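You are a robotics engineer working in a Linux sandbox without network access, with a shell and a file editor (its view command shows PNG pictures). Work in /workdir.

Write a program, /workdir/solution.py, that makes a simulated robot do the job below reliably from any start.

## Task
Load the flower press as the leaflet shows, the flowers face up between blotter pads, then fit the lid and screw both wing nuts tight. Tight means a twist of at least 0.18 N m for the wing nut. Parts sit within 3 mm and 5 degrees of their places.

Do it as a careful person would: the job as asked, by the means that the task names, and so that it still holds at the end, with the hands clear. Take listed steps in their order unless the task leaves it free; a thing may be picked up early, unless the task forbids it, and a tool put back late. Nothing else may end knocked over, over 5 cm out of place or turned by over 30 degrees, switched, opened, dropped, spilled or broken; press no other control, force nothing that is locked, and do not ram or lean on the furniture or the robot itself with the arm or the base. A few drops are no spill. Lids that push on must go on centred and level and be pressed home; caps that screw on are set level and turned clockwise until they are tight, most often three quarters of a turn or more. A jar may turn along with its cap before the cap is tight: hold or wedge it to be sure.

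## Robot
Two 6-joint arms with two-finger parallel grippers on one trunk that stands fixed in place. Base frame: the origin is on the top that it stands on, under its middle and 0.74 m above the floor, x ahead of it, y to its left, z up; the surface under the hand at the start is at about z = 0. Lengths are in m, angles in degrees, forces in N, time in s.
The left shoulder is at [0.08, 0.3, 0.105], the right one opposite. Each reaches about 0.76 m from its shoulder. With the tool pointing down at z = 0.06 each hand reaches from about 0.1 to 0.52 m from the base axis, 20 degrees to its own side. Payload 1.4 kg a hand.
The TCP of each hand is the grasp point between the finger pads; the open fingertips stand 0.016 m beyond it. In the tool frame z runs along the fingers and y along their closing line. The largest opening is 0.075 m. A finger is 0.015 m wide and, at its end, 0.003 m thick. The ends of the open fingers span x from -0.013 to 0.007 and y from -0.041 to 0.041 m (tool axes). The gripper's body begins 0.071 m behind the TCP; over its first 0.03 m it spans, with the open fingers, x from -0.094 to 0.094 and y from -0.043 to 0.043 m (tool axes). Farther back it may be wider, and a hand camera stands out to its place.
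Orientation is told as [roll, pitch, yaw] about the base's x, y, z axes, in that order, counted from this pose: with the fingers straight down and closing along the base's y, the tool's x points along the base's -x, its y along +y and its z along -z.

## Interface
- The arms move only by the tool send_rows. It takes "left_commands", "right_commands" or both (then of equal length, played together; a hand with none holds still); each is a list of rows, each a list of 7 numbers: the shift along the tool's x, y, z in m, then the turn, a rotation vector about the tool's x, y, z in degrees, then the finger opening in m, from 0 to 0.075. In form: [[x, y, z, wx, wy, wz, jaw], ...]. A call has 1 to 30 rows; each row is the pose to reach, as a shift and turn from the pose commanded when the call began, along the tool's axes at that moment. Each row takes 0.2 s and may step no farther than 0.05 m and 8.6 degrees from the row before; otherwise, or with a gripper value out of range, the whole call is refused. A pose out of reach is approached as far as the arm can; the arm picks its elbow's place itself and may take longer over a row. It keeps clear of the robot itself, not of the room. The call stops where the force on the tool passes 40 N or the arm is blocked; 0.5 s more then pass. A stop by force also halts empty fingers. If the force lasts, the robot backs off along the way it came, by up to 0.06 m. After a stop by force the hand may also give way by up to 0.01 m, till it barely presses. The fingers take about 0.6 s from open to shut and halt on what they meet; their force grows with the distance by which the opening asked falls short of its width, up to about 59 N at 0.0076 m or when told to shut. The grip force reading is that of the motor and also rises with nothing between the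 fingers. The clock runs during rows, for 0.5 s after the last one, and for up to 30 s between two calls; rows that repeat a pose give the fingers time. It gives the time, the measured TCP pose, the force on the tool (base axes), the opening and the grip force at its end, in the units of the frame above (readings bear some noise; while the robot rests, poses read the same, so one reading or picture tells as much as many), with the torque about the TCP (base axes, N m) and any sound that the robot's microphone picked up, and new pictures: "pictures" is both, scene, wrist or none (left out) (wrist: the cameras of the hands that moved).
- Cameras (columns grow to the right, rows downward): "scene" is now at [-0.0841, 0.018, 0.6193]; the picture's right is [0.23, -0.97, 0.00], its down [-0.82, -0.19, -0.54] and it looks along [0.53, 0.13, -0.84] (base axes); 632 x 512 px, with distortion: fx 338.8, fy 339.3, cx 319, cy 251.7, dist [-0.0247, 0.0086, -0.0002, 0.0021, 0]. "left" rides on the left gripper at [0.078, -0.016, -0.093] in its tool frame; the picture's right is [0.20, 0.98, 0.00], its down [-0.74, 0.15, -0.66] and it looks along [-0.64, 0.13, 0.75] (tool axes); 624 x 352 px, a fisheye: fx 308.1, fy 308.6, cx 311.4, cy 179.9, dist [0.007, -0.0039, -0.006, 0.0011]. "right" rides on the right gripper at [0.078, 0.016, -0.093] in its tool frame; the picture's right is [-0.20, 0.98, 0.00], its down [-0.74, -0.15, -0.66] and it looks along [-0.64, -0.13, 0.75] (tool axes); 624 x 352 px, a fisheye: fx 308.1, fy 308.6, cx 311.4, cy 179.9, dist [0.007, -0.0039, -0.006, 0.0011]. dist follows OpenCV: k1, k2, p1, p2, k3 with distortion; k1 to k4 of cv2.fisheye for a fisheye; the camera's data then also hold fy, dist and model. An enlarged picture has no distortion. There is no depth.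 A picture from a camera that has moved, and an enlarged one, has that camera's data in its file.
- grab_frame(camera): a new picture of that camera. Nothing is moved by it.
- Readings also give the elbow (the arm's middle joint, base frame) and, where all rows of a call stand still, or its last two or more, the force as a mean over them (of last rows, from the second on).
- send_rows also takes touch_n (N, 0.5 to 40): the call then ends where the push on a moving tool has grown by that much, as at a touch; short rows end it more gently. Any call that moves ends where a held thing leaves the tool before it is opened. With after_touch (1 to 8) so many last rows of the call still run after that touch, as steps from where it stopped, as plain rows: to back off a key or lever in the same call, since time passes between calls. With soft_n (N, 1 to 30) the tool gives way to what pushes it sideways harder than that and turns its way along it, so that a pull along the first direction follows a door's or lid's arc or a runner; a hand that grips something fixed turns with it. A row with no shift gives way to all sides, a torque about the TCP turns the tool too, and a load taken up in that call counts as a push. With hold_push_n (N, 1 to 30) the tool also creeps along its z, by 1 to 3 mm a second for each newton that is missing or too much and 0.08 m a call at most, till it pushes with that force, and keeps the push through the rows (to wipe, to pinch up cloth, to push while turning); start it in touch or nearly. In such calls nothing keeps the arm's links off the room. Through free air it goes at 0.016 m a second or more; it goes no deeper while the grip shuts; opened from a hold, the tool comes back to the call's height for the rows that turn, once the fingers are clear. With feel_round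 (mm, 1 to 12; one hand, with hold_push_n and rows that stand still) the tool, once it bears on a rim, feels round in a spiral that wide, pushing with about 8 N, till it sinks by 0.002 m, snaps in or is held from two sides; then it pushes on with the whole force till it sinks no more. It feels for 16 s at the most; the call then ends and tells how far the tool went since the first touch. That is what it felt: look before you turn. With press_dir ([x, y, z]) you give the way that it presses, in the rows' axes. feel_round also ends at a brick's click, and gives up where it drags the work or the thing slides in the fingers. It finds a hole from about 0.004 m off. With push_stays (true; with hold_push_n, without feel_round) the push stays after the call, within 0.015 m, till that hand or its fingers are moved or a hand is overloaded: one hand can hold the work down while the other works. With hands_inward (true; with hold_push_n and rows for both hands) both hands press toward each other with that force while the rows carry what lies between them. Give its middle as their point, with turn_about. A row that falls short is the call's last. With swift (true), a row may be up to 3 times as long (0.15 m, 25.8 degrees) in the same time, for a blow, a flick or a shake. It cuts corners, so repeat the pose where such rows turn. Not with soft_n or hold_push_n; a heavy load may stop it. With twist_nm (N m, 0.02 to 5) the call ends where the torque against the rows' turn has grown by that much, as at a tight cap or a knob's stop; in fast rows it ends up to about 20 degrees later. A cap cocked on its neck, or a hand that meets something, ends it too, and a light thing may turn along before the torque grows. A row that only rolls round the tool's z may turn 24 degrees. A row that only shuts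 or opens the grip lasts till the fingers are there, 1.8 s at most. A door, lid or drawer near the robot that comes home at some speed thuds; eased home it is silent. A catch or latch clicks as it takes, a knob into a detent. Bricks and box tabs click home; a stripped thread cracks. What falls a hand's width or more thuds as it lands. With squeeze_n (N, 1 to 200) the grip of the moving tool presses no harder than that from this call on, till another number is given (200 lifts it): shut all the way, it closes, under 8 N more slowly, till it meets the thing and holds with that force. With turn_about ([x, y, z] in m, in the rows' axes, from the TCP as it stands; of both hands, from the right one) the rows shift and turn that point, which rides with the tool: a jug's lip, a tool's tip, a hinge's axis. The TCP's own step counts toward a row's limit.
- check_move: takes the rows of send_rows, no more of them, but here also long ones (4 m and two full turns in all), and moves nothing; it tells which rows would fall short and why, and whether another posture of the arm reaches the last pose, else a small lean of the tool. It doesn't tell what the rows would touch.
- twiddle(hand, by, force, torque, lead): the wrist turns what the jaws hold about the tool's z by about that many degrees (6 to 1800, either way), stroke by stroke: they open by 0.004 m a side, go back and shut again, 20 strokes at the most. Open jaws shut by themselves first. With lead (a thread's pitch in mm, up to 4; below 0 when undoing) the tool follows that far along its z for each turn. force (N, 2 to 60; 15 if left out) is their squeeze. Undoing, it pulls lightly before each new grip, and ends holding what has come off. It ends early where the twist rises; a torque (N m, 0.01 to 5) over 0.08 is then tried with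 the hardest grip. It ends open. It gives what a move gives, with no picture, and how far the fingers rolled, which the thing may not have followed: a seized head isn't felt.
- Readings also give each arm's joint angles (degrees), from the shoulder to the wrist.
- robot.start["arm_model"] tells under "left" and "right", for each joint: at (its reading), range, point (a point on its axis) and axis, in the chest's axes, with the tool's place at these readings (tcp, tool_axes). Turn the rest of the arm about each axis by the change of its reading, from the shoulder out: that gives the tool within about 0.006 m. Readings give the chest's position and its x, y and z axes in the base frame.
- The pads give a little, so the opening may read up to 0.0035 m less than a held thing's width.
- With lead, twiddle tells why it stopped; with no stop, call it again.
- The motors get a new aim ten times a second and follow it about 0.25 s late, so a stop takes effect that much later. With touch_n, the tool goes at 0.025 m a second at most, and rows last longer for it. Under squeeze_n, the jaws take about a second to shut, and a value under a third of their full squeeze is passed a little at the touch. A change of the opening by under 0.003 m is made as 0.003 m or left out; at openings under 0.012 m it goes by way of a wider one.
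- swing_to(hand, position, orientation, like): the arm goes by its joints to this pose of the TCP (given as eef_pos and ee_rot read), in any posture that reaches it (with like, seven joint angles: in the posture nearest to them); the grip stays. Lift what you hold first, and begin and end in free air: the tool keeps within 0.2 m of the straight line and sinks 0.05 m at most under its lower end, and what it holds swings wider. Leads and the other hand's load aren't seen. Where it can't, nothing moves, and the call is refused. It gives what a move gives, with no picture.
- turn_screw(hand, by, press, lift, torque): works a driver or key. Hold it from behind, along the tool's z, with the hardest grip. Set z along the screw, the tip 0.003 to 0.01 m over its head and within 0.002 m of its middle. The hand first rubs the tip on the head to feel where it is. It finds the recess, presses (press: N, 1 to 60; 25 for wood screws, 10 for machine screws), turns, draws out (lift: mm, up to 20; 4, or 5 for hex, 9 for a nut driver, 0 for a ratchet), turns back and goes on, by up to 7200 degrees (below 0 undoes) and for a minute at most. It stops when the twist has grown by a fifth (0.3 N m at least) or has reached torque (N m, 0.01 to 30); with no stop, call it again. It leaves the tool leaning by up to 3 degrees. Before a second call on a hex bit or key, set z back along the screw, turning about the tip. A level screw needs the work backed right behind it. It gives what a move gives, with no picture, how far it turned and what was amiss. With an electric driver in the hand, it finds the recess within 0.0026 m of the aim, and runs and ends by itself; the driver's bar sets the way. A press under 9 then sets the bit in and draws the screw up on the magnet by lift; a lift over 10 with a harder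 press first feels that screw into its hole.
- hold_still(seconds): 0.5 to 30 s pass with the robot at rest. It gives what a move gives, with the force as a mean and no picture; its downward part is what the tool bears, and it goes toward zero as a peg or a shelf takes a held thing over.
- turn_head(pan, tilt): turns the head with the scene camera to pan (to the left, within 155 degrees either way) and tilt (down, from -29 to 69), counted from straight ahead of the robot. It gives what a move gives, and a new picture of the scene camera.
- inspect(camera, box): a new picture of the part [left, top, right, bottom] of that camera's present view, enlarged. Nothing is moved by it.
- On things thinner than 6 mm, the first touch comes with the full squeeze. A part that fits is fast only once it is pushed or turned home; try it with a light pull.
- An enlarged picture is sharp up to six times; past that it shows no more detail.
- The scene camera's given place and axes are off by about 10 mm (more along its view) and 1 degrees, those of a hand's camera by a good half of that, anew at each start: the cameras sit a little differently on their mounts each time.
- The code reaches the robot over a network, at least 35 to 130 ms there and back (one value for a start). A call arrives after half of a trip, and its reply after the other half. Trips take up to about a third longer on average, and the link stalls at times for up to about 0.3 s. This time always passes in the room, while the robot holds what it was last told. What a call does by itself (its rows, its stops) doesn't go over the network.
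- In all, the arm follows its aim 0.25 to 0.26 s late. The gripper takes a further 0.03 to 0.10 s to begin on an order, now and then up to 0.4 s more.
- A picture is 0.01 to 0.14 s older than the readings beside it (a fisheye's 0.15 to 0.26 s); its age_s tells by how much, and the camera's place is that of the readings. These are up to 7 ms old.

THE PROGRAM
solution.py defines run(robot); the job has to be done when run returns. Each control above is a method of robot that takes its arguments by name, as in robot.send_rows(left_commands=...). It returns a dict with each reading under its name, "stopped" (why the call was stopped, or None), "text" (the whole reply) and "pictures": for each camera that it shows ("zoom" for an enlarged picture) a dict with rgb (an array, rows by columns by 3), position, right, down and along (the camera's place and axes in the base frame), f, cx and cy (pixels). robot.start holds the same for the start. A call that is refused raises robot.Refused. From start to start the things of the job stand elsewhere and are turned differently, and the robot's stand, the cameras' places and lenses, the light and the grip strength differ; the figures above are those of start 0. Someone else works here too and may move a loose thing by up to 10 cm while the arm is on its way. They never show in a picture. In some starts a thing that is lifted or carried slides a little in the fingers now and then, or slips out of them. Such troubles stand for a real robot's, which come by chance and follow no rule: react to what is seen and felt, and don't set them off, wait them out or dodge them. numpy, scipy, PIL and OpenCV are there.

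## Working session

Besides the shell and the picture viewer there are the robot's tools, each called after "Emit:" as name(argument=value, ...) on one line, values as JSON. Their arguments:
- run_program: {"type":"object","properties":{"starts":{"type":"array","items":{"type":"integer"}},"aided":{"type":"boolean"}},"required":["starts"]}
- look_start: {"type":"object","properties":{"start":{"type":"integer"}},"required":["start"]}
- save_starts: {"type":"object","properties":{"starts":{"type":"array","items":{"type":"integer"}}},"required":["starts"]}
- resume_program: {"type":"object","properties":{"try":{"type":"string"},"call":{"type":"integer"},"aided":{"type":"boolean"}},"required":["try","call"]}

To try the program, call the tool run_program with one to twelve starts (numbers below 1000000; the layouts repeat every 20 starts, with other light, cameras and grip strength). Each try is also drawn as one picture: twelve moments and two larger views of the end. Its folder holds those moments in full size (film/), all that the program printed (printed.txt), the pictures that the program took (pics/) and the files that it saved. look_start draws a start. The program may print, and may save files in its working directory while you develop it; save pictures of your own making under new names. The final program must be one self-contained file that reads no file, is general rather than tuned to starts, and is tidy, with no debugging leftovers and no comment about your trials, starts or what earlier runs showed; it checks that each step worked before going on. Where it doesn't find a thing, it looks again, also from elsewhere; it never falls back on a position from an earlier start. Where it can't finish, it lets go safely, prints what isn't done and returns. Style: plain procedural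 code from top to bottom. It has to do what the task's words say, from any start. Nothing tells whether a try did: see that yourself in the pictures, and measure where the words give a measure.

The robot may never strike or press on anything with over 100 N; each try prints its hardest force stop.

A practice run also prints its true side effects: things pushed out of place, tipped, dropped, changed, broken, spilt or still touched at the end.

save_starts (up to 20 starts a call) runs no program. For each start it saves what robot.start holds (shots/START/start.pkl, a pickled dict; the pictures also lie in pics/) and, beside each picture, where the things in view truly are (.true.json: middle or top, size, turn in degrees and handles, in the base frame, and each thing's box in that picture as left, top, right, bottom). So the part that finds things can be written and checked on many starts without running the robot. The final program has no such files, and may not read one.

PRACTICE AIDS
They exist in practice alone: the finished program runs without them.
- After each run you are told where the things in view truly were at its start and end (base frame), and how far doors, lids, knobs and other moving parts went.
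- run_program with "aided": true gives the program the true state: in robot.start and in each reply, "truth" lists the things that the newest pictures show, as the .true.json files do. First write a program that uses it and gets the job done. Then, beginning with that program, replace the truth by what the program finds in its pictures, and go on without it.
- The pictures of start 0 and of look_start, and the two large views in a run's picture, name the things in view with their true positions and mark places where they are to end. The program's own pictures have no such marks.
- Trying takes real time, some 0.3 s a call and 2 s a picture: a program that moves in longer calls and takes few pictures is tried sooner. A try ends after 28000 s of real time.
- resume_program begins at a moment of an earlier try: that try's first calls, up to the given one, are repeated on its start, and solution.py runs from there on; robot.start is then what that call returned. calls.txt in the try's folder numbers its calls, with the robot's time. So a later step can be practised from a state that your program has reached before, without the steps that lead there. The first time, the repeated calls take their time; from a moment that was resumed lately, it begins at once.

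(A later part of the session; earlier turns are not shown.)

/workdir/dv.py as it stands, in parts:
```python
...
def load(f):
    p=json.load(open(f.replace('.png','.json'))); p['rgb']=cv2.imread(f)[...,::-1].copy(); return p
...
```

View /workdir/tmp/a.png

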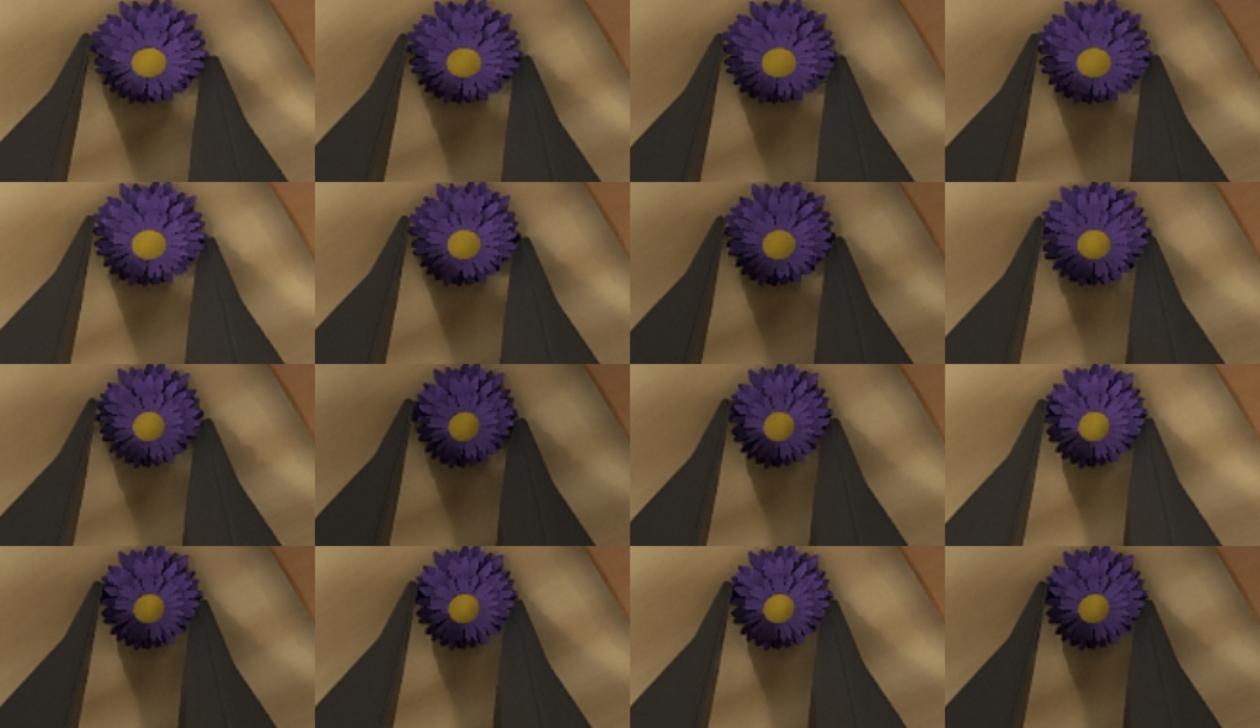

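```bash
cd /workdir; cat > tmp/film.py <<'E'
import pickle,numpy as np,re,sys
from scipy.ndimage import gaussian_filter1d as G
def gapof(im):
    g=np.log(im[112:128].astype(float).sum(2)+5); xs=[]
    for row in g:
        d=G(row,1.2,order=1); i=20+np.argmax(d[20:100]); j=115+np.argmin(d[115:200])
        f=lambda k:k+0.5*(d[k-1]-d[k+1])/(d[k-1]-2*d[k]+d[k+1])
        xs.append(f(j)-f(i))
    return np.median(xs)
s=sys.argv[1]
T=[float(l.split()[1]) for l in open('runs/037_start%s/calls.txt'%s) if 'grab_frame' in l]
D=pickle.load(open('runs/037_start%s/pinch.pkl'%s,'rb')); k=0
for name,kind,p,out,films,a in D:
    Gp=np.array([[gapof(f[2]) for f in film] for film in films]); W=np.array([o[2][1] for o in out])*1000
    off=np.median(Gp[:,-1]/3.02-W); print(kind,a,len(out))
    for o,g in zip(out,Gp):
        t=np.array(T[k:k+16])-o[0][0]; k+=16
        print('%.1f r%.1f(%4.1f)%s'%(o[1][0]-o[0][0],o[1][1]*1000,o[1][2],'S' if o[1][3] else ' '),' '.join('%4.1f'%(x/3.02-off) for x in g),'t%.1f'%t[-1],' '.join('%.1f(%.0f)'%(x[1]*1000,x[2]) for x in o[2:]))
E
python3 tmp/film.py 14; python3 tmp/film.py 15 | head -50
```

```text
purple left 6
0.8 r35.5( 6.8)  35.2 34.3 33.7 33.6 33.6 33.6 33.2 31.6 32.4 31.9 30.8 30.3 30.1 30.1 30.1 30.1 t2.6 29.8(6) 29.8(6)
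1.3 r32.5( 8.1)  32.8 32.0 31.7 31.5 31.5 31.5 31.5 31.5 31.5 31.5 31.5 31.6 31.5 31.5 31.5 31.5 t3.2 31.5(3) 31.5(3)
1.3 r33.6( 9.9)  33.0 31.9 31.5 31.4 31.4 31.3 31.4 31.4 31.4 31.4 31.4 31.4 31.3 31.3 31.4 31.4 t3.2 31.5(3) 31.5(4)
1.4 r32.5( 9.8)  33.2 32.0 31.5 31.2 31.3 31.3 31.2 31.3 31.3 31.2 31.3 31.3 31.3 31.2 31.3 31.3 t3.2 31.3(3) 31.3(4)
0.8 r35.7( 1.0)  34.7 34.6 34.4 33.7 32.7 32.1 31.9 31.8 31.8 31.9 31.9 31.9 31.9 31.9 31.9 31.9 t2.5 31.9(3) 31.9(3)
1.3 r33.6( 1.8)  32.8 32.8 32.8 32.7 31.3 30.8 30.6 30.5 30.3 29.8 29.9 29.1 29.2 29.1 28.6 28.0 t3.1 27.5(6) 27.5(6)
yellow left 51
1.3 r33.2(12.8)  33.6 32.4 31.9 31.6 31.5 31.5 31.5 31.5 31.5 31.5 31.5 31.5 31.5 31.5 31.5 31.5 t3.1 31.5(4) 31.5(5)
1.4 r33.0(10.8)  33.4 32.4 31.7 31.5 31.5 31.5 31.5 31.5 31.5 31.5 31.5 31.5 31.5 31.5 31.5 31.5 t3.2 31.5(4) 31.5(5)
1.3 r33.6( 9.9)  33.8 32.7 32.0 31.5 31.5 31.5 31.5 31.5 31.5 31.5 31.5 31.5 31.5 31.5 31.5 31.5 t3.1 31.5(5) 31.5(5)
1.3 r33.4(12.5)  33.7 32.7 32.0 31.5 31.5 31.5 31.6 31.6 31.5 31.5 31.6 31.6 31.5 31.6 31.5 31.6 t3.1 31.5(4) 31.5(4)
0.8 r35.7( 5.6)  35.4 34.5 34.1 33.9 33.9 33.1 32.2 31.8 31.5 31.5 31.5 31.5 31.5 31.5 31.5 31.5 t2.6 31.5(4) 31.5(4)
1.4 r33.6( 9.2)  33.9 32.8 32.0 31.5 31.5 31.5 31.5 31.5 31.5 31.5 31.5 31.6 31.6 31.5 31.6 31.5 t3.2 31.5(4) 31.5(5)
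1.4 r32.8(10.5)  33.4 32.5 31.8 31.6 31.5 31.6 31.5 31.6 31.5 31.5 31.5 31.5 31.5 31.5 31.5 31.5 t3.2 31.5(4) 31.5(4)
1.4 r33.8(10.9)  33.8 32.8 32.0 31.6 31.5 31.5 31.5 31.5 31.5 31.6 31.5 31.5 31.6 31.5 31.6 31.5 t3.1 31.5(5) 31.5(5)
0.8 r35.7( 5.6)  35.5 34.4 34.0 33.9 33.9 33.5 32.5 31.8 31.6 31.5 31.5 31.6 31.6 31.5 31.5 31.5 t2.6 31.5(4) 31.5(5)
0.8 r35.7( 5.8)  35.1 34.4 34.0 33.9 33.9 33.1 32.0 31.6 31.5 31.5 31.5 31.5 31.5 31.6 31.5 31.5 t2.6 31.5(5) 31.5(4)
1.4 r32.8( 5.5)  32.8 32.4 32.0 32.0 32.1 32.1 32.1 32.1 32.1 32.1 32.1 32.1 32.1 32.1 32.1 32.1 t3.2 32.3(3) 32.3(4)
1.4 r33.6(10.0)  33.7 33.0 31.9 31.5 31.4 31.4 31.4 31.4 31.4 31.4 31.4 31.4 31.4 31.4 31.4 31.4 t3.3 31.5(4) 31.5(5)
1.4 r32.8(11.5)  33.3 32.1 31.6 31.4 31.4 31.2 31.3 31.4 31.4 31.3 31.4 31.4 31.4 31.4 31.4 31.3 t3.2 31.3(4) 31.3(4)
0.8 r35.7( 2.0)  34.9 34.6 34.5 33.4 32.7 32.6 32.6 32.6 32.6 32.7 32.6 32.6 32.6 32.7 32.7 32.6 t2.5 33.0(2) 33.0(3)
0.8 r35.5( 8.1)  35.5 34.0 33.6 33.5 32.8 31.9 31.3 31.1 31.1 31.1 31.1 31.1 31.1 31.1 31.1 31.1 t2.7 31.1(4) 31.1(4)
1.3 r34.2( 1.8)  33.6 33.5 32.8 31.8 31.3 31.0 31.1 31.1 31.1 31.1 31.1 31.1 31.1 31.1 31.1 31.1 t3.1 31.1(4) 31.1(4)
1.3 r32.3(10.2)  32.7 31.8 31.3 31.0 31.1 31.1 31.0 31.1 31.1 31.1 31.0 31.1 31.0 31.1 31.1 31.1 t3.1 31.1(4) 31.1(4)
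1.4 r32.8( 8.6)  33.5 32.1 31.8 31.6 31.6 31.6 31.6 31.6 31.6 31.6 31.6 31.6 31.6 31.6 31.6 31.6 t3.2 31.7(3) 31.7(3)
0.9 r35.9( 1.6)  34.9 34.8 34.7 33.6 32.8 32.7 32.7 32.5 31.1 30.7 30.4 30.4 30.4 30.5 30.5 30.5 t2.6 30.2(5) 30.2(6)
1.3 r32.1( 4.3)  32.3 31.9 31.8 31.8 31.8 31.8 31.8 31.8 31.8 31.8 31.8 31.8 31.9 31.8 31.8 31.8 t3.0 31.9(3) 31.9(3)
1.3 r33.2(10.6)  33.8 32.7 31.8 31.6 31.6 31.6 31.6 31.6 31.6 31.6 31.6 31.6 31.6 31.6 31.6 31.6 t3.1 31.5(4) 31.5(3)
0.8 r35.9( 2.1)  36.8 34.8 34.6 33.9 33.1 32.7 32.7 32.1 30.9 30.5 30.4 30.4 30.5 30.4 30.4 30.4 t2.6 30.0(6) 30.0(6)
0.8 r35.5( 6.8)  35.6 34.5 33.6 33.6 33.3 31.9 31.4 31.1 31.1 31.1 31.1 31.1 31.1 31.1 31.0 31.1 t2.6 31.1(4) 31.1(4)
1.4 r32.8( 2.1)  32.5 32.4 32.4 32.4 32.4 32.4 32.4 32.4 32.4 32.4 32.4 32.4 32.4 32.4 32.4 32.4 t3.2 32.8(2) 32.8(2)
1.3 r33.0( 9.9)  33.4 32.3 31.7 31.5 31.5 31.5 31.5 31.5 31.5 31.5 31.5 31.5 31.5 31.5 31.5 31.5 t3.1 31.5(4) 31.5(4)
1.3 r32.8(10.6)  33.2 32.1 31.5 31.3 31.3 31.4 31.4 31.4 31.4 31.4 31.3 31.3 31.3 31.4 31.3 31.4 t3.2 31.3(4) 31.3(4)
1.3 r33.0( 1.8)  32.7 32.5 32.6 32.5 32.4 31.9 32.0 31.5 30.5 30.2 30.3 30.3 30.3 30.2 30.3 30.3 t3.2 29.8(6) 29.8(6)
0.9 r35.7( 4.9)  36.3 34.7 34.3 34.2 34.1 32.7 32.0 31.6 31.6 31.6 31.6 31.6 31.6 31.6 31.6 31.6 t2.6 31.5(3) 31.5(3)
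1.3 r32.8(10.5)  33.3 32.2 31.6 31.4 31.4 31.4 31.5 31.4 31.4 31.4 31.4 31.4 31.4 31.5 31.4 31.4 t3.1 31.5(3) 31.5(4)
0.8 r35.5( 5.8)  34.7 34.2 33.8 33.7 32.8 31.9 31.4 31.2 31.3 31.3 31.3 31.3 31.3 31.3 31.3 31.3 t2.6 31.3(3) 31.3(4)
1.3 r32.5(11.4)  33.5 32.0 31.6 31.3 31.1 31.2 31.2 31.2 31.1 31.2 31.2 31.2 31.1 31.1 31.2 31.2 t3.1 31.1(4) 31.1(4)
1.3 r32.5(11.7)  32.9 32.0 31.4 31.1 31.1 31.1 31.1 31.1 31.1 31.1 31.1 31.1 31.1 31.1 31.1 31.1 t3.1 31.1(4) 31.1(4)
1.3 r33.6(11.6)  33.6 32.9 31.7 31.2 31.0 31.0 31.1 31.1 31.0 31.0 31.1 31.1 31.1 31.1 31.1 31.1 t3.1 31.1(4) 31.1(4)
1.3 r32.8( 2.1)  32.6 32.3 32.3 32.4 32.4 32.4 32.4 32.3 32.4 32.4 32.4 32.4 32.4 32.4 32.4 32.4 t3.1 32.8(2) 32.8(2)
1.3 r32.3( 8.2)  33.0 31.9 31.6 31.4 31.5 31.5 31.5 31.5 31.5 31.5 31.5 31.5 31.5 31.5 31.5 31.5 t3.1 31.5(3) 31.5(4)
0.8 r35.5( 5.9)  34.5 34.0 33.8 33.2 32.0 31.5 31.3 31.3 31.3 31.3 31.3 31.3 31.3 31.3 31.3 31.3 t2.8 31.3(4) 31.3(3)
0.8 r35.5( 6.6)  35.7 34.5 33.8 33.6 33.6 32.1 31.5 31.1 31.2 31.2 31.2 31.2 31.2 31.2 31.2 31.2 t2.6 31.1(4) 31.1(4)
0.9 r35.7( 8.0)  35.6 34.5 33.8 33.7 33.5 32.4 31.5 31.1 31.1 31.1 31.1 31.1 31.1 31.1 31.1 31.1 t2.7 31.1(4) 31.1(4)
0.8 r35.3( 6.7)  34.7 34.2 33.7 33.6 33.5 32.7 31.6 30.9 31.0 31.0 31.1 31.0 31.1 31.0 31.0 31.0 t2.7 31.1(4) 31.1(4)
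1.3 r32.5( 6.9)  32.8 32.0 31.8 31.6 31.6 31.6 31.6 31.6 31.6 31.6 31.6 31.6 31.6 31.6 31.6 31.6 t3.3 31.7(3) 31.7(4)
1.3 r33.2( 1.6)  32.8 32.7 32.7 32.0 30.8 30.4 30.4 30.4 30.4 30.4 30.4 30.4 30.4 30.4 30.4 30.4 t3.3 30.0(6) 30.0(5)
1.4 r32.1( 4.5)  32.1 31.9 31.6 31.7 31.7 31.7 31.7 31.7 31.7 31.7 31.7 31.7 31.7 31.7 31.7 31.7 t3.2 31.7(3) 31.7(3)
0.8 r35.7( 4.6)  35.1 34.6 34.2 34.1 33.6 32.1 31.6 31.5 31.5 31.5 31.5 31.5 31.5 31.5 31.5 31.5 t2.7 31.5(3) 31.5(3)
0.8 r35.5( 5.7)  35.0 34.3 33.9 33.7 32.7 31.7 31.4 31.3 31.3 31.4 31.3 31.4 31.4 31.4 31.4 31.3 t2.6 31.3(4) 31.3(4)
1.4 r32.3( 9.6)  33.3 31.9 31.5 31.2 31.2 31.2 31.2 31.2 31.2 31.2 31.2 31.2 31.2 31.2 31.2 31.2 t3.2 31.3(4) 31.3(4)
1.3 r32.3( 9.7)  32.7 31.9 31.3 31.1 31.1 31.1 31.2 31.1 31.1 31.1 31.1 31.1 31.1 31.1 31.1 31.1 t3.2 31.1(4) 31.1(4)
1.3 r32.5(11.8)  33.2 31.9 31.3 31.0 31.1 31.1 31.1 31.1 31.1 31.1 31.1 31.1 31.1 31.1 31.1 31.1 t3.3 31.1(4) 31.1(4)
1.4 r34.4( 2.4)  33.8 33.6 33.5 33.5 32.4 31.5 31.0 30.9 31.0 31.0 31.0 31.0 31.0 31.0 31.0 31.0 t3.1 30.9(4) 30.9(4)
1.3 r32.3( 6.9)  32.7 31.9 31.6 31.5 31.6 31.6 31.6 31.6 31.6 31.6 31.6 31.6 31.6 31.6 31.6 31.6 t3.1 31.5(4) 31.5(3)
1.3 r32.3( 8.0)  32.7 31.9 31.6 31.4 31.4 31.4 31.4 31.5 31.4 31.4 31.4 31.4 31.4 31.4 31.4 31.4 t3.0 31.5(3) 31.5(4)
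1.3 r33.2( 2.4)  32.8 32.7 32.7 31.8 30.7 30.3 30.4 30.4 30.4 30.4 30.4 30.4 30.4 30.4 30.4 30.4 t3.1 30.0(6) 30.0(6)
purple left 14
0.9 r33.5( 2.1)S 33.7 33.6 33.6 33.6 33.6 33.6 33.6 33.6 33.6 33.6 33.6 33.6 33.6 33.7 33.6 33.7 t2.4 33.5(2) 33.5(2)
1.2 r33.8( 1.9)S 33.9 33.9 33.9 33.9 33.9 33.9 33.9 33.9 33.9 33.9 33.9 33.9 33.9 33.9 33.9 33.9 t2.6 33.8(1) 33.8(2)
1.1 r35.1( 1.3)S 34.8 34.8 34.8 34.8 34.9 34.8 34.8 34.8 34.8 34.8 34.8 34.8 34.8 34.8 34.8 34.8 t2.8 35.1(1) 35.1(1)
0.9 r33.5( 1.8)S 33.7 33.6 33.6 33.6 33.7 33.6 33.6 33.6 33.7 33.6 33.6 33.6 33.6 33.6 33.7 33.6 t2.5 33.5(2) 33.5(2)
1.0 r33.8( 1.8)S 33.9 33.9 33.9 33.9 33.9 33.9 33.9 33.9 33.9 33.9 33.9 33.9 33.9 33.9 33.9 33.9 t2.3 33.8(2) 33.8(2)
1.1 r34.8( 0.3)S 34.8 34.8 34.8 34.8 34.8 34.8 34.8 34.8 34.8 34.8 34.8 34.8 34.8 34.8 34.8 34.8 t2.5 34.8(1) 34.8(1)
0.9 r33.3( 2.1)S 33.6 33.6 33.6 33.6 33.6 33.6 33.6 33.6 33.6 33.6 33.6 33.6 33.6 33.6 33.6 33.6 t2.3 33.3(2) 33.3(2)
1.0 r33.8( 2.4)S 33.9 33.9 33.9 33.9 33.9 33.9 33.9 33.9 33.9 33.9 33.9 33.9 33.9 33.9 33.9 33.9 t2.5 33.8(3) 33.8(2)
1.4 r35.1( 1.0)S 34.8 34.8 34.8 34.8 34.8 34.8 34.8 34.8 34.8 34.8 34.8 34.8 34.8 34.8 34.8 34.8 t2.9 34.8(2) 34.8(1)
1.0 r35.1( 0.8)S 29.2 34.8 35.0 35.0 35.0 35.0 35.0 35.0 35.0 35.0 35.0 35.0 35.0 35.0 35.0 35.0 t2.4 35.1(0) 35.1(1)
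1.3 r35.1( 0.5)  35.1 35.1 35.1 35.1 35.1 35.1 35.1 35.1 35.1 35.1 35.1 35.1 35.1 35.1 35.1 35.1 t2.8 35.1(0) 35.1(1)
1.4 r34.8( 0.1)  34.8 34.9 34.9 34.9 34.9 34.9 34.9 34.9 34.9 34.9 34.9 34.9 34.9 34.9 34.9 34.9 t2.9 35.1(0) 35.1(0)
1.3 r35.1( 0.4)  35.0 35.0 35.0 34.9 34.9 34.9 34.9 34.9 34.9 34.9 34.9 34.9 34.9 34.9 34.9 34.9 t2.6 35.1(0) 35.1(1)
1.3 r35.1( 0.1)  35.0 35.0 35.0 35.0 35.0 35.0 35.0 35.0 35.0 35.0 35.0 35.0 35.0 35.0 35.0 35.0 t2.9 35.1(0) 35.1(0)
purple left 3
0.9 r34.6( 0.1)S 29.6 34.5 34.7 34.7 34.7 34.7 34.7 34.7 34.7 34.7 34.7 34.8 34.8 34.8 34.8 34.8 t2.3 34.8(1) 34.8(1)
1.3 r34.8( 0.6)  34.9 34.9 34.9 34.9 34.9 34.9 34.9 34.9 34.9 34.9 34.9 34.9 34.9 34.9 34.9 34.9 t2.7 34.8(1) 34.8(0)
0.8 r35.1( 0.7)  35.0 35.0 35.0 35.0 35.0 35.0 35.0 35.0 35.0 35.0 35.0 35.0 35.0 35.0 35.0 34.9 t2.2 35.1(0) 35.1(0)
pink right 9
0.8 r33.8( 1.8)  34.2 34.1 34.2 34.1 34.2 34.2 34.2 34.2 34.2 34.2 34.2 34.2 34.2 34.2 34.2 34.2 t2.2 33.8(1) 33.8(1)
1.5 r34.8( 0.9)S 35.0 35.0 35.0 35.0 35.0 35.0 35.0 35.0 35.0 35.0 34.9 35.0 35.0 35.0 35.0 35.0 t2.9 34.8(1) 34.8(1)
1.1 r35.1( 1.4)S 35.1 35.1 35.1 35.0 35.1 35.1 35.1 35.1 35.1 35.1 35.1 35.1 35.1 35.1 35.1 35.1 t2.5 35.1(1) 35.1(0)
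0.9 r34.6( 0.7)S 30.3 29.9 34.4 34.9 34.9 34.9 34.9 34.9 34.9 34.9 34.9 34.9 34.9 34.9 34.9 34.9 t2.2 34.8(0) 34.8(0)
1.3 r34.8( 0.9)  35.0 35.0 35.0 35.0 35.0 35.0 35.0 35.0 34.9 35.0 35.0 35.0 34.9 35.0 35.0 35.0 t2.6 34.8(0) 34.8(1)
0.8 r35.1( 0.8)  35.1 35.1 35.0 35.1 35.1 35.1 35.1 35.1 35.0 35.0 35.1 35.1 35.1 35.1 35.1 35.0 t2.2 35.1(0) 35.1(1)
0.8 r35.1( 0.1)  35.0 35.1 35.1 35.1 35.1 35.1 35.1 35.1 35.1 35.1 35.1 35.0 35.0 35.1 35.1 35.1 t2.3 35.1(0) 35.1(0)
1.3 r35.1( 0.6)  35.1 35.1 35.1 35.1 35.1 35.1 35.1 35.1 35.1 35.1 35.1 35.1 35.1 35.1 35.1 35.1 t2.7 35.1(0) 35.1(0)
1.3 r35.1( 0.3)  35.1 35.1 35.1 35.1 35.1 35.1 35.1 35.1 35.1 35.0 35.1 35.1 35.0 35.0 35.1 35.1 t2.8 35.1(0) 35.1(0)
yellow right 8
0.9 r33.5( 1.4)S 33.7 33.7 33.7 33.7 33.8 33.7 33.7 33.7 33.7 33.7 33.8 33.7 33.7 33.7 33.8 33.7 t2.3 33.5(2) 33.5(3)
0.9 r33.8( 2.4)S 33.9 33.8 33.9 33.9 33.9 33.9 33.9 33.9 33.9 33.9 33.9 33.9 33.9 33.9 33.9 33.9 t2.3 33.8(2) 33.8(2)
1.1 r34.8( 0.8)S 34.7 34.7 34.7 34.7 34.7 34.7 34.6 34.6 34.7 34.7 34.6 34.7 34.7 34.6 34.7 34.7 t2.4 34.8(1) 34.8(2)
1.0 r33.5( 1.9)S 33.7 33.7 33.7 33.7 33.8 33.8 33.7 33.8 33.7 33.7 33.7 33.7 33.7 33.7 33.7 33.7 t2.4 33.5(2) 33.5(2)
0.9 r34.1( 1.6)S 34.1 34.1 34.1 34.1 34.1 34.1 34.1 34.1 34.1 34.1 34.1 34.1 34.1 34.1 34.1 34.1 t2.3 34.1(1) 34.1(2)
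1.0 r34.6( 0.4)S 29.9 31.9 34.5 34.6 34.6 34.5 34.6 34.6 34.6 34.6 34.6 34.6 34.6 34.6 34.6 34.6 t2.5 34.6(0) 34.6(0)
1.3 r34.8( 0.4)  34.6 34.6 34.6 34.6 34.6 34.6 34.6 34.6 34.6 34.6 34.6 34.6 34.6 34.6 34.6 34.6 t2.7 34.8(0) 34.8(0)
1.3 r34.8( 0.5)  34.6 34.6 34.6 34.7 34.7 34.7 34.6 34.6 34.6 34.6 34.6 34.6 34.6 34.6 34.6 34.6 t2.8 34.8(0) 34.8(0)
yellow right 3
1.7 r35.1( 1.1)S 35.3 35.3 35.3 35.3 35.3 35.3 35.3 35.3 35.3 35.3 35.3 35.3 35.4 35.3 35.3 35.3 t3.1 35.1(1) 35.1(1)
1.0 r35.6( 0.0)S 29.9 34.0 35.6 35.6 35.6 35.6 35.6 35.6 35.6 35.6 35.6 35.6 35.6 35.6 35.6 35.6 t2.4 35.6(0) 35.6(0)
0.8 r35.6( 0.0)  35.6 35.6 35.6 35.6 35.6 35.6 35.6 35.7 35.6 35.6 35.6 35.6 35.6 35.6 35.5 35.6 t2.2 35.6(0) 35.6(0)
pink right 3
1.3 r36.1( 0.0)  33.5 35.6 35.6 35.6 35.7 35.6 35.6 35.6 35.6 35.7 35.7 32.2 30.2 29.7 29.4 34.6 t3.0 34.6(0) 34.6(1)
1.3 r34.6( 0.2)  34.6 34.6 34.6 34.7 34.6 34.6 34.6 34.6 34.6 34.6 34.6 34.7 34.6 34.6 34.6 34.6 t2.7 34.6(0) 34.6(0)
0.8 r34.6( 0.3)  34.7 34.7 34.7 34.7 34.7 34.6 34.6 34.6 34.7 34.7 34.6 34.6 34.7 34.6 34.7 34.7 t2.3 34.6(0) 34.6(0)
yellow left 4
1.3 r35.1( 0.0)  35.0 35.0 35.0 35.0 35.0 35.0 35.0 35.0 35.0 35.0 35.1 35.1 35.1 35.1 35.0 35.1 t2.7 35.1(0) 35.1(1)
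0.8 r35.1( 0.0)  35.1 35.1 35.1 35.1 35.1 35.1 35.1 35.1 35.1 35.1 35.1 35.1 35.1 35.1 35.1 35.1 t2.2 35.1(0) 35.1(0)
0.8 r35.1( 0.2)  35.1 35.1 35.1 35.1 35.1 35.1 35.1 35.1 35.1 35.1 35.1 35.1 35.1 35.1 35.1 35.1 t2.1 35.1(0) 35.1(0)
```

```bash
cd /workdir
cat src/55_bench.py src/60_slabs.py
```

```text
# ---------------------------------------------------------------- what lies on the bench

def lookouts():
    """Ways to look at the bench, each more thorough than the last; they take points and give a view."""
    yield scene_view
    for arm in job.arms:
        park(arm)
    yield scene_view
    for arm, places in ((job.left, ((0.4, 0.1), (0.18, 0.05), (0.45, 0.35), (0.25, 0.45))),
                        (job.right, ((0.42, -0.1), (0.25, -0.1), (0.35, -0.3)))):
        for place in places:
            goal = leaned(arm, view_pose(arm, np.r_[place, 0], azimuth(arm, place), 10 * DEG, height=0.15), 30 * DEG)
            if goal is not None:
                travel(arm, goal, exact=True, jaw=OPEN)
                yield lambda points: hand_view(arm, points)
        park(arm)


def survey(look):
    """Brings the lists of loose flowers and nuts up to date wherever the bench can be seen."""
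    centre, half = np.array([0.33, 0.06, 0.0]), (0.28, 0.42)
    view = look(box_corners(*half, 0, 0.02) + centre)
    hide(view, apply(job.press, box_corners(0.1, 0.028, 0, job.stack + FLOWER_H * bool(job.layer))))
    for side in job.nuts_on:
        hide(view, apply(job.press, box_corners(0.02, 0.02, job.stack, job.stack + 0.03) + (side * BOLT_X, 0, 0)))
    seen = []
    for kind, count in job.wanted.items():
        found = (spots(view, "brass", centre, half, 0.015, 0.009, 0.25) if kind == "nut"
                 else spots(view, kind, centre, half, 0.013, 0.017, 0.35))
        found = [spot for spot in found if spot.p[0] < job.back[0] + 0.04 and failures_at(spot.p) < 6
                 and all(apart(spot.p, thing.p) > 0.026 for thing in seen if kind == "nut")]
        seen += [Bag(kind=kind, **vars(spot)) for spot in found[:count]]
    hidden = [thing for thing in job.things if all(apart(thing.p, other.p) > 0.03 for other in seen)
              and sample(view.clear, project(view, ring(0.025, 0, 8) + thing.p)[:, None]).min() < 0.5]
    job.things = seen + hidden
    keep("survey", view, things=job.things)


def failures_at(place, arm=None):
    return sum(apart(place, other) < 0.02 and arm in (None, name) for other, name in job.failures)


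def find_thing(kind):
    """The loose flower of this colour, or the nut, that is easiest to take."""
    def doubt(thing):
        return failures_at(thing.p) + 10 * max(0, (0.35 if kind == "nut" else 0.62) - thing.score)

    best = None
    for patience, look in enumerate(lookouts()):
        survey(look)
        best = min((thing for thing in job.things if thing.kind == kind), default=None,
                   key=lambda thing: apart(thing.p, job.left.points[0]) + 0.2 * doubt(thing))
        if best is not None and doubt(best) <= 3 * patience:
            return best
    if best is None:
        raise Trouble("no %s was found" % (kind if kind == "nut" else kind + " flower"))
    return best


def map_board():
    """Notes the places that lie well within the spread of the kit, and so on its board."""
    places = [thing.p[:2] for thing in job.things if thing.score > 0.6] + [mark.T[:2, 3] for mark in job.marks]
    places += [T[:2, 3] for T in job.slabs["pad"]]
    hull = cv2.convexHull(np.array(places, np.float32))
    grid = ground_grid(np.mean(places, 0), 0.3, 0.3, BOARD_TOP, 0.005).reshape(-1, 3)
    job.board = grid[[cv2.pointPolygonTest(hull, (float(x), float(y)), True) > 0.022 for x, y, _ in grid]]


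def slab_points(kind, z):
    length, width, _ = SLAB[kind]
    return np.array([(x, y, z) for x in np.linspace(-length, length, 19) for y in np.linspace(-width, width, 7)])


def bolt_tip(side):
    return apply(job.press, (side * BOLT_X, 0, BOLT_TOP - RESTING_TOP["base"]))


def bolt_distance(place):
    return min(apart(place, bolt_tip(side)) for side in (-1, 1))


def obstacles(ignore=None):
    """Points all over what stands on the bench."""
    points = [job.bolts, apply(job.press, np.vstack([slab_points("base", 0), slab_points("pad", job.stack)]))]
    points += [apply(T, slab_points(kind, 0)) for kind, poses in job.slabs.items() for T in poses]
    points += [apply(job.press, ring(0.017, BOLT_TOP - 0.005, 16) + (side * BOLT_X, 0, 0)) for side in job.nuts_on]
    for thing in job.things + job.layer:
        if thing is not ignore:
            radius, z = (0.016, 0.008) if thing.kind == "nut" else (FLOWER_R, 0.004)
            points += [ring(radius, z, 16) + thing.p, ring(radius / 2, z, 6) + thing.p]
    return np.vstack(points)


def hand_gap(T, jaw, points):
    """How near a hand comes to these points; what lies between the open fingers counts as clear."""
    x, y, z = apply(inverse(T), points[points[:, 2] > apply(T, HAND_CORNERS)[:, 2].min() - 0.002]).T
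    up, aside = TIP - z, np.abs(y)
    body = np.max([np.abs(x) - 0.1, aside - 0.045, z + 0.071], 0)
    roots = np.max([np.abs(x + 0.05) - 0.045, aside - jaw / 2 - 0.03, z + 0.055], 0)
    fingers = np.max([-up, x - 0.007, -0.8 * (x + 0.005 + 0.7 * up), 0.012 - aside, aside - jaw / 2 - 0.003 - 0.27 * up], 0)
    return np.min([body, roots, fingers], initial=1.0)


def leaflet_gap(arm, T, jaw):
    """How near a hand and its wrist come to the leaflet, which leans away behind the kit."""
    wrist = apply(T, WRIST)
    motor = wrist - 0.016 * UP + 0.11 * unit((wrist - arm.points[0]) * [1, 1, 0])
    corners = [(x, side * (jaw / 2 + 0.03), -0.055) for x in (-0.094, 0.0) for side in (-1, 1)] + [(0.1, 0, -0.075)]
    x, y, z = np.vstack([apply(T, corners), motor]).T
    return np.maximum(0.82 * (job.back[0] + 0.7 * z - x), job.back[1] - y).min()


def crowding(arm, T, jaw, points):
    """A cost that grows as a hand in this pose gets close to other things."""
    near, leaflet = hand_gap(T, jaw, points), leaflet_gap(arm, T, jaw)
    bolts = hand_gap(T, jaw, job.bolts) - 0.008 * (arm is job.right)
    return sum(slope * max(0, room - gap_) for gap_, room, slope in
               ((near, 0.008, 100), (near, 0.002, 500), (bolts, 0.005, 500), (leaflet, 0.018, 150),
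                (leaflet, 0.006, 500)))


def free_places():
    """Places on the board with what speaks against each; first those that are clear and near both hands."""
    room = cKDTree(obstacles()[:, :2]).query(job.board[:, :2])[0]
    far = np.max([np.linalg.norm(job.board[:, :2] - arm.points[0][:2], axis=1) for arm in job.arms], 0)
    press = np.maximum(np.abs(apply(inverse(job.press), job.board))[:, :2] - SLAB["base"][:2], 0)
    cost = (far + 30 * np.maximum(0, far - 0.44) + 80 * np.maximum(0, 0.04 - room)
            + 20 * np.maximum(0, 0.07 - np.linalg.norm(press, axis=1))
            + 0.2 * np.array([failures_at(place) for place in job.board]))
    for _ in range(10):
        place = job.board[cost.argmin()]
        yield place, cost.min()
        cost[np.linalg.norm(job.board - place, axis=1) < 0.02] += 100


def hand_over(place, tip_z, yaw, lean=0.0):
    """The tool's pose with the lowest corners of its fingertips at a height, round a place."""
    R = hand_axes(yaw, lean)
    grip = np.r_[place[:2], tip_z + 0.003 + 0.005 * np.sin(abs(lean))]
    return pose(R, grip - R @ (0, 0, TIP - 0.003))


def first_in_reach(arm, options, margin=6 * DEG):
    """The cheapest of these grips that the arm can take and lift from; or None."""
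    return next((grip for grip in sorted(options, key=lambda grip: grip.cost)
                 if all(reach(arm, raised(grip.T, dz), margin) is not None for dz in (0.035, 0))), None)


def easiest_grip(arm, place, tip_z, jaw, leans, ignore=None, dislike=lambda yaw: 0.0):
    """The best pose for a hand round a place, with its cost; or None."""
    points, way, options = obstacles(ignore), azimuth(arm, place), []
    for turn in np.arange(-120, 121, 5) * DEG:
        for lean in leans:
            T = hand_over(place, tip_z, way + turn, lean)
            cost = 0.1 * abs(turn) + 2 * lean + 0.8 * (lean > 0 or arm is job.right) + dislike(way + turn)
            options.append(Bag(T=T, arm=arm, cost=cost + crowding(arm, T, jaw, points)))
    return first_in_reach(arm, options)


def place_to_unload(arm, dislike=lambda yaw: 0.0):
    """A clear place for what a hand holds, from which the left hand can take it straight, and the pose there."""
    options = []
    for place, cost in free_places():
        if options and cost > min(option.cost for option in options):
            break
        grip = easiest_grip(arm, place, BOARD_TOP + 0.003, FLOWER_JAW, [lean_of(tool(arm))], dislike=dislike)
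        if grip is not None:
            again = easiest_grip(job.left, place, BOARD_TOP + 0.002, FLOWER_JAW, [0.0])
            options.append(Bag(place=place, T=grip.T, cost=cost + grip.cost + (again.cost if again else 10)))
    if not options:
        raise Mishap("there is no place to put it down")
    best = min(options, key=lambda option: option.cost)
    dbg("unload at", best.place, "cost %.1f of %d" % (best.cost, len(options)))
    return best.place, best.T


def way_is_clear(arm, way):
    """Tells whether a hand keeps its distance on the way through these poses; near the ends less will do."""
    if len(in_reach(arm, way)) < len(way):
        return False
    points, widest = obstacles(), 0.008 if arm is job.left else 0.025
    for T in (chain(arm, q)[0] for q in path_through(arm, way, 0.008)):
        room = min(widest, 0.005 + 0.3 * min(apart(T[:3, 3], end[:3, 3]) for end in (way[0], way[-1])))
        if min(hand_gap(T, arm.width, points), leaflet_gap(arm, T, arm.width),
               bolt_distance(apply(T, (0, 0, TIP))) - FLOWER_R - BOLT_R) < room:
            return False
    return True


def carry(arm, goal):
    """Takes a small thing to a pose by the lowest way that leads clear of the press and its bolts."""
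    here = tool(arm)
    z = max(here[2, 3] + 0.02, goal[2, 3], 0.062)
    side = np.sign(apply(inverse(job.press), arm.points[0])[1])
    corner, gate, middle = apply(job.press, [(0.17, 0.09 * side, 0), (-0.005, 0.075 * side, 0), (-0.005, 0, 0)])
    for via in ([], [middle], [gate, middle], [corner, gate, middle], [middle, gate]) if arm is job.left else ([],):
        way = [raised(here, z - here[2, 3])] + [pose(goal[:3, :3], np.r_[p[:2], z]) for p in [*via, goal[:3, 3]]]
        if way_is_clear(arm, way):
            dbg("low way", len(via))
            return move(arm, way + [goal], step=0.025, exact=True)
    travel(arm, goal, step=0.025, exact=True)


def lean_of(T):
    return np.arcsin(T[:3, 2] @ (np.cos(facing(T)), np.sin(facing(T)), 0))


def put_aside(arm, dislike=lambda yaw: 0.0):
    """Sets down on a clear place whatever small thing a hand still holds, and lifts the hand clear."""
    if arm.jaw == 0 and arm.width > 0.008:
        try:
            goal = place_to_unload(arm, dislike)[1]
            travel(arm, above(arm, goal, 0.018), step=0.025, exact=True)
            approach(arm, goal, 0.002)
        except Mishap:
            pass
    back_off(arm)


def tip_over(arm, lean, extent):
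    """Swings the hand to a far lean, low over a clear part of the board, and lets its load fall over.

    Extent is how far the load reaches below the fingertips.
    """
    points, options = obstacles(), []
    room, board = cKDTree(points[:, :2]), cKDTree(job.board[:, :2])
    height = max(0.005 - (HAND_CORNERS @ hand_axes(0, lean).T)[:, 2].min(), extent + 0.002 + TIP * np.cos(lean))
    for place in job.board[::7]:
        for yaw in np.arange(0, 360, 15) * DEG:
            T = pose(hand_axes(yaw, lean), place + height * UP)
            landing, body, wrist = apply(T, [(0, 0, 0), (0, 0, -0.11), WRIST])
            cost = 100 * max(0, 0.055 - room.query(landing[:2])[0]) + 10 * board.query(body[:2])[0]
            cost += failures_at(place)
            if cost < 4 and 0.16 < apart(wrist, arm.points[0]) < 0.45 and bolt_distance(wrist) > 0.11:
                options.append(Bag(T=T, cost=cost + crowding(arm, T, FLOWER_JAW, points)))
    for option in sorted(options, key=lambda option: option.cost):
        high = raised(option.T, job.travel_z - option.T[2, 3])
        upright = leaned(arm, pose(hand_axes(facing(high)), high[:3, 3]), 20 * DEG)
        if option.cost < 5 and upright is not None and all(reach(arm, T, 5 * DEG) is not None for T in (option.T, high)):
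            dbg("tip over at", option.T[:3, 3], "yaw %.0f cost %.1f" % (facing(high) / DEG, option.cost))
            travel(arm, upright, step=0.025)
            move(arm, [high, raised(option.T, 0.02)], 0.02)
            move(arm, [raised(tool(arm), option.T[2, 3] - tool(arm)[2, 3])], 0.005)
            dbg("release", mm(gap(option.T, tool(arm))), arm.width, arm.reply[arm.name + "_contact_force"])
            set_jaw(arm, FLOWER_JAW)
            return move(arm, [high, upright], 0.02)
    raise Mishap("there is no room to turn it over")


def back_off(arm):
    """Opens the fingers a little and lifts the hand clear."""
    if arm.jaw < arm.width - 0.001 or arm.jaw == 0:
        set_jaw(arm, min(OPEN, arm.width + 0.016))
    way = way_up(arm, tool(arm), job.travel_z)
    try:
        if way:
            move(arm, way, step=0.015)
    except Mishap:
        pass
    get_in_step(arm)


def attempts(count, what):
    """Counts the attempts at a step, and gives the step up after the last."""
    yield from range(count)
    raise Trouble(what)


# ---------------------------------------------------------------- the press, its pads and its lid

NEAR = (0.004, 0.004, 0.001, 0.3 * DEG, 0.3 * DEG, 2 * DEG)
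ON_TOP = (0.003, 0.003, 0.003, 2 * DEG, 2 * DEG, 2 * DEG)
HELD = (0.006, 0.006, 0.004, 6 * DEG, 6 * DEG, 4 * DEG)


def set_press(T):
    """Notes the base's pose, with its x the way the left hand faces when it works there."""
    way = azimuth(job.left, T[:2, 3]) - 20 * DEG
    job.press = level(*T[:2, 3], RESTING_TOP["base"], way + wrap(heading(T) - way, np.pi))
    job.bolts = np.vstack([np.linspace(apply(job.press, (side * BOLT_X, 0, 0)), bolt_tip(side), 13) for side in (-1, 1)])


def stack_top():
    return RESTING_TOP["base"] + job.stack


def find_press():
    """Looks for a press that has been moved, by the slab on its top."""
    for look in lookouts():
        loose = [T for poses in job.slabs.values() for T in poses]
        for fit in find_slabs(look, job.top_kind, 2, loose, stack_top(), 0.45):
            if abs(fit.T[2, 3] - stack_top()) < 0.012:
                set_press(fit.T)
                park(job.right)
                return
    raise Trouble("the press was not found")


def look_at_press():
    """Finds the base anew with the left hand's camera, and gives the view."""
    arm = job.left
    park(job.right)
    for _ in attempts(3, "the press could not be made out"):
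        goal = hand_over(apply(job.press, (-0.073, -0.02, 0)), job.travel_z - TIP, heading(job.press) + 11 * DEG)
        travel(arm, leaned(arm, goal, 30 * DEG) if reach(arm, goal) is None else goal, exact=True, jaw=arm.jaw and OPEN)
        view = hand_view(arm, apply(job.press, box_corners(0.115, 0.05, -0.015, 0.075)))
        keep("press", view, T=job.press, stack=job.stack)
        rim = Bag(**vars(view))
        if job.stack:
            hide(rim, apply(job.press, box_corners(0.1, 0.028, 0, job.stack + FLOWER_H)), 4)
        for side in job.nuts_on:
            hide(rim, apply(job.press, box_corners(0.017, 0.017, job.stack, job.stack + 0.028) + (side * BOLT_X, 0, 0)))
        for spread, searches in ((NEAR, SEARCH), (3 * np.array(NEAR), WIDE_SEARCH)):
            fit = fit_slab(rim, "base", job.press, spread, searches, bolts_from=job.stack)
            dbg("press %.2f" % fit.share, fit.count, mm(gap(fit.T, job.press)))
            if fit.share > 0.7 and fit.count > 30:
                set_press(fit.T)
                return view
        find_press()


def next_slab(kind):
    """The pose of the loose pad or lid that is to go on next."""
    if not job.slabs[kind]:
        for look in lookouts():
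            job.slabs[kind] = [fit.T for fit in find_slabs(look, kind, 1, [job.press])]
            if job.slabs[kind]:
                break
        else:
            raise Trouble("the %s was not found" % kind)
        park(job.right)
    job.slabs[kind].sort(key=lambda T: -T[0, 3])
    return job.slabs[kind].pop(0)


def over_press(kind, hold, underside):
    """The tool's pose that holds the slab level and true to the bolts, with its underside at a height."""
    T = level(*job.press[:2, 3], underside + SLAB[kind][2], heading(job.press))
    return T @ level(0, 0, 0, 0 if hold[0, 0] < 0 else np.pi) @ inverse(hold)


def slab_grip(kind, T):
    """The pose in which the left hand best takes a resting slab across its width."""
    arm, points, options = job.left, obstacles(), []
    floor = BOARD_TOP if T[2, 3] - SLAB[kind][2] > 0.004 else 0.0
    slope = np.arcsin(T[2, 0]) * (tilt(T) > 2 * DEG)
    for yaw, sense in ((heading(T), 1), (heading(T) + np.pi, -1)):
        for shift in np.arange(-0.04, 0.041, 0.01):
            for lean in np.array([0, 7, 14, 21]) * DEG:
                place = apply(T, (shift, 0, 0))
                tip_z = max(place[2] - (0.0075 if kind == "pad" else 0.0095), floor + 0.0015)
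                grip = hand_over(place, tip_z, yaw, lean + sense * slope)
                hover, down = (over_press(kind, inverse(grip) @ T, z) for z in (BOLT_TOP + 0.018, stack_top()))
                cost = (20 * abs(shift) + 3 * lean + 0.1 * abs(wrap(yaw - heading(job.press)))
                        + crowding(arm, grip, OPEN, points) + crowding(arm, down, OPEN, job.bolts)
                        + 10 * (reach(arm, hover) is None))
                options.append(Bag(T=grip, cost=cost))
    grip = first_in_reach(arm, options, 4 * DEG)
    if grip is None:
        raise Mishap("the %s lies out of reach" % kind)
    dbg("grip cost %.1f" % grip.cost, mm(apply(inverse(T), grip.T[:3, 3])), "tilt %.0f yaw %.0f" % (tilt(grip.T) / DEG, facing(grip.T) / DEG))
    return grip.T


def holds_slab(kind):
    return job.left.jaw == 0 and abs(job.left.width - 2 * SLAB[kind][1] + 0.001) < 0.004


def take_slab(kind, T):
    """Picks up a pad or the lid; gives its pose in the hand and the pose in which it was taken."""
    arm, grip = job.left, slab_grip(kind, T)
    for looks in range(3):
        travel(arm, above(arm, grip, 0.035), exact=True, jaw=OPEN)
        view = hand_view(arm, apply(T, box_corners(0.11, 0.04, -0.005, 0.005)))
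        fit = search_slab(view, kind, T, LOOSE)
        keep("take_" + kind, view, T0=T, T=fit.T)
        dbg("take", kind, "%.2f" % fit.share, fit.count, mm(gap(fit.T, T)))
        if fit.share < 0.65:
            raise Mishap("the %s is no longer where it was" % kind)
        T, grip = fit.T, slab_grip(kind, fit.T)
        if np.linalg.norm(gap(grip, tool(arm))[3:]) < 20 * DEG:
            break
    approach(arm, grip, 0.0012, 0.016, span=0.04)
    set_jaw(arm, 0.0, squeeze_n=25)
    dbg("width", arm.width, arm.reply["left_grasp_force"])
    if not holds_slab(kind):
        raise Mishap("the %s was not gripped" % kind)
    return inverse(tool(arm)) @ T, tool(arm)


def slab_in_hand(kind, hold):
    """Looks how the held slab sits in the hand now."""
    arm, tip = job.left, pose(p=(0, 0, TIP - 0.004))
    if not holds_slab(kind):
        raise Mishap("the %s slipped out" % kind)
    view, fits = hand_view(arm, apply(tool(arm) @ hold, box_corners(0.115, 0.035, -0.015, 0.015))), []
    for shift, pitch in ((0, 0), (0, 9), (0, -9), (0.012, 0), (-0.012, 0), (0, 18), (0, -18)):
        slid = nudged(tip, np.array([shift, 0, 0, 0, pitch * DEG, 0])) @ inverse(tip)
        fits.append(fit_slab(view, kind, tool(arm) @ slid @ hold, HELD, WIDE_SEARCH))
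        if fits[-1].share > 0.8:
            break
    fit = max(fits, key=lambda fit: fit.share)
    keep("held_" + kind, view, T0=tool(arm) @ hold, T=fit.T)
    dbg("held", kind, "%.2f" % fit.share, fit.count, len(fits), mm(gap(fit.T, tool(arm) @ hold)))
    if fit.share < 0.6:
        raise Mishap("the %s has slid in the hand" % kind)
    return inverse(tool(arm)) @ fit.T


def swing_over(goal, **options):
    """Carries a held slab to a pose above the bolts; a wide turn is made well clear of the leaflet."""
    arm = job.left
    here, via = tool(arm), np.r_[arm.points[0][:2] + (0.25, 0.02), TRAVEL_Z + 0.004]
    way = way_up(arm, here, via[2])
    if abs(wrap(facing(here) - facing(goal))) > 45 * DEG:
        way += in_reach(arm, [pose(here[:3, :3], via), pose(goal[:3, :3], via)])
    move(arm, way + way_up(arm, goal, TRAVEL_Z)[::-1] + [goal], 0.025, **options)


def fit_over_bolts(kind, hold):
    """Carries the held slab to the press, threads it on both bolts and sets it down."""
    arm = job.left
    swing_over(above(arm, over_press(kind, hold, BOLT_TOP + 0.003), 0.011), exact=True)
    for attempt in range(6):
        hold = slab_in_hand(kind, hold)
        aside = 0.0012 * (attempt > 1) * np.array([np.cos(attempt * np.pi / 2), np.sin(attempt * np.pi / 2), 0, 0, 0, 0])
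        approach(arm, nudged(over_press(kind, hold, BOLT_TOP + 0.003), aside), 0.0005, 0.009, hold[:3, 3], BOLT_X)
        move(arm, [raised(tool(arm), -0.012)], 0.003)
        dbg("first", mm(gap(over_press(kind, hold, BOLT_TOP - 0.009) @ hold, tool(arm) @ hold)))
        hold = slab_in_hand(kind, hold)
        if apply(tool(arm) @ hold, [(x, 0, -SLAB[kind][2]) for x in (-BOLT_X, BOLT_X)])[:, 2].max() < BOLT_TOP - 0.004:
            break
        dbg("MISSED")
        keep("scene_miss", scene_view(apply(job.press, box_corners(0.125, 0.06, -0.02, 0.08))), T=tool(arm) @ hold, press=job.press)
        move(arm, [raised(tool(arm), 0.015), above(arm, over_press(kind, hold, BOLT_TOP + 0.003), 0.011)], 0.005, exact=True)
    else:
        raise Mishap("the %s would not go over the bolts" % kind)
    bed = job.top + (0.002 if job.stack == 0 else 0.0008 + FLOWER_H * bool(job.layer))
    move(arm, [raised(tool(arm), over_press(kind, hold, bed)[2, 3] - tool(arm)[2, 3])], 0.005)
    dbg("down", mm(gap(over_press(kind, hold, bed) @ hold, tool(arm) @ hold)))
    set_jaw(arm, 0.07)
    move(arm, [raised(tool(arm), 0.015)], 0.005)


def put_back(kind, grip):
    """Takes a slab that is still in the hand back to where it was picked up."""
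    try:
        if holds_slab(kind):
            swing_over(raised(grip, 0.02))
            move(job.left, [raised(grip, 0.003)], 0.005)
    except Mishap:
        pass


def fit_top(view, kind):
    """Fits the slab on top of the stack. The lid's edges do not show against the base, nor behind a nut."""
    top, view = raised(job.press, job.stack), Bag(**vars(view))
    if kind == "lid":
        face = covered(view, [box_corners(0.1, 0.024, -0.001, 0)], top)
        view.clear = view.clear * (face | ~covered(view, [box_corners(0.108, 0.043, -0.015, 0)], job.press))
        for x in (-BOLT_X, BOLT_X):
            hide(view, apply(top, np.vstack([ring(0.017, 0.02, 12), ring(0.012, 0, 12)]) + (x, 0, 0)))
    return fit_slab(view, kind, top, ON_TOP, holes=False)


def slab_is_on(kind):
    """Looks whether a new slab lies true on the stack, and notes it if so."""
    below = job.stack
    job.stack += SLAB[kind][2] + FLOWER_H * bool(job.layer)
    fit = fit_top(look_at_press(), kind)
    off = gap(fit.T, raised(job.press, job.stack))
    dbg("on top", kind, "%.2f" % fit.share, fit.count, mm(off))
    if fit.share < 0.7 or np.abs(off[:2]).max() > 0.004 or abs(off[2]) > 0.004 or tilt(fit.T) > 3 * DEG:
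        job.stack = below
        return False
    job.top, job.top_kind, job.layer = fit.T[2, 3], kind, []
    return True


def add_slab(kind):
    """Puts a pad or the lid on the stack."""
    colour = job.layer and job.layer[0].kind
    for attempt in attempts(6, "the %s could not be fitted" % kind):
        grip = None
        try:
            if attempt and colour:
                add_flowers(colour)
            elif attempt or job.stack == 0:
                look_at_press()
            hold, grip = take_slab(kind, next_slab(kind))
            fit_over_bolts(kind, hold)
        except Mishap as mishap:
            dbg("MISHAP", mishap)
            keep("scene_mishap", scene_view(box_corners(0.2, 0.3, 0, 0.02) + (0.33, 0.2, 0)))
            if grip is not None:
                put_back(kind, grip)
            back_off(job.left)
        if grip is not None and slab_is_on(kind):
            return
```

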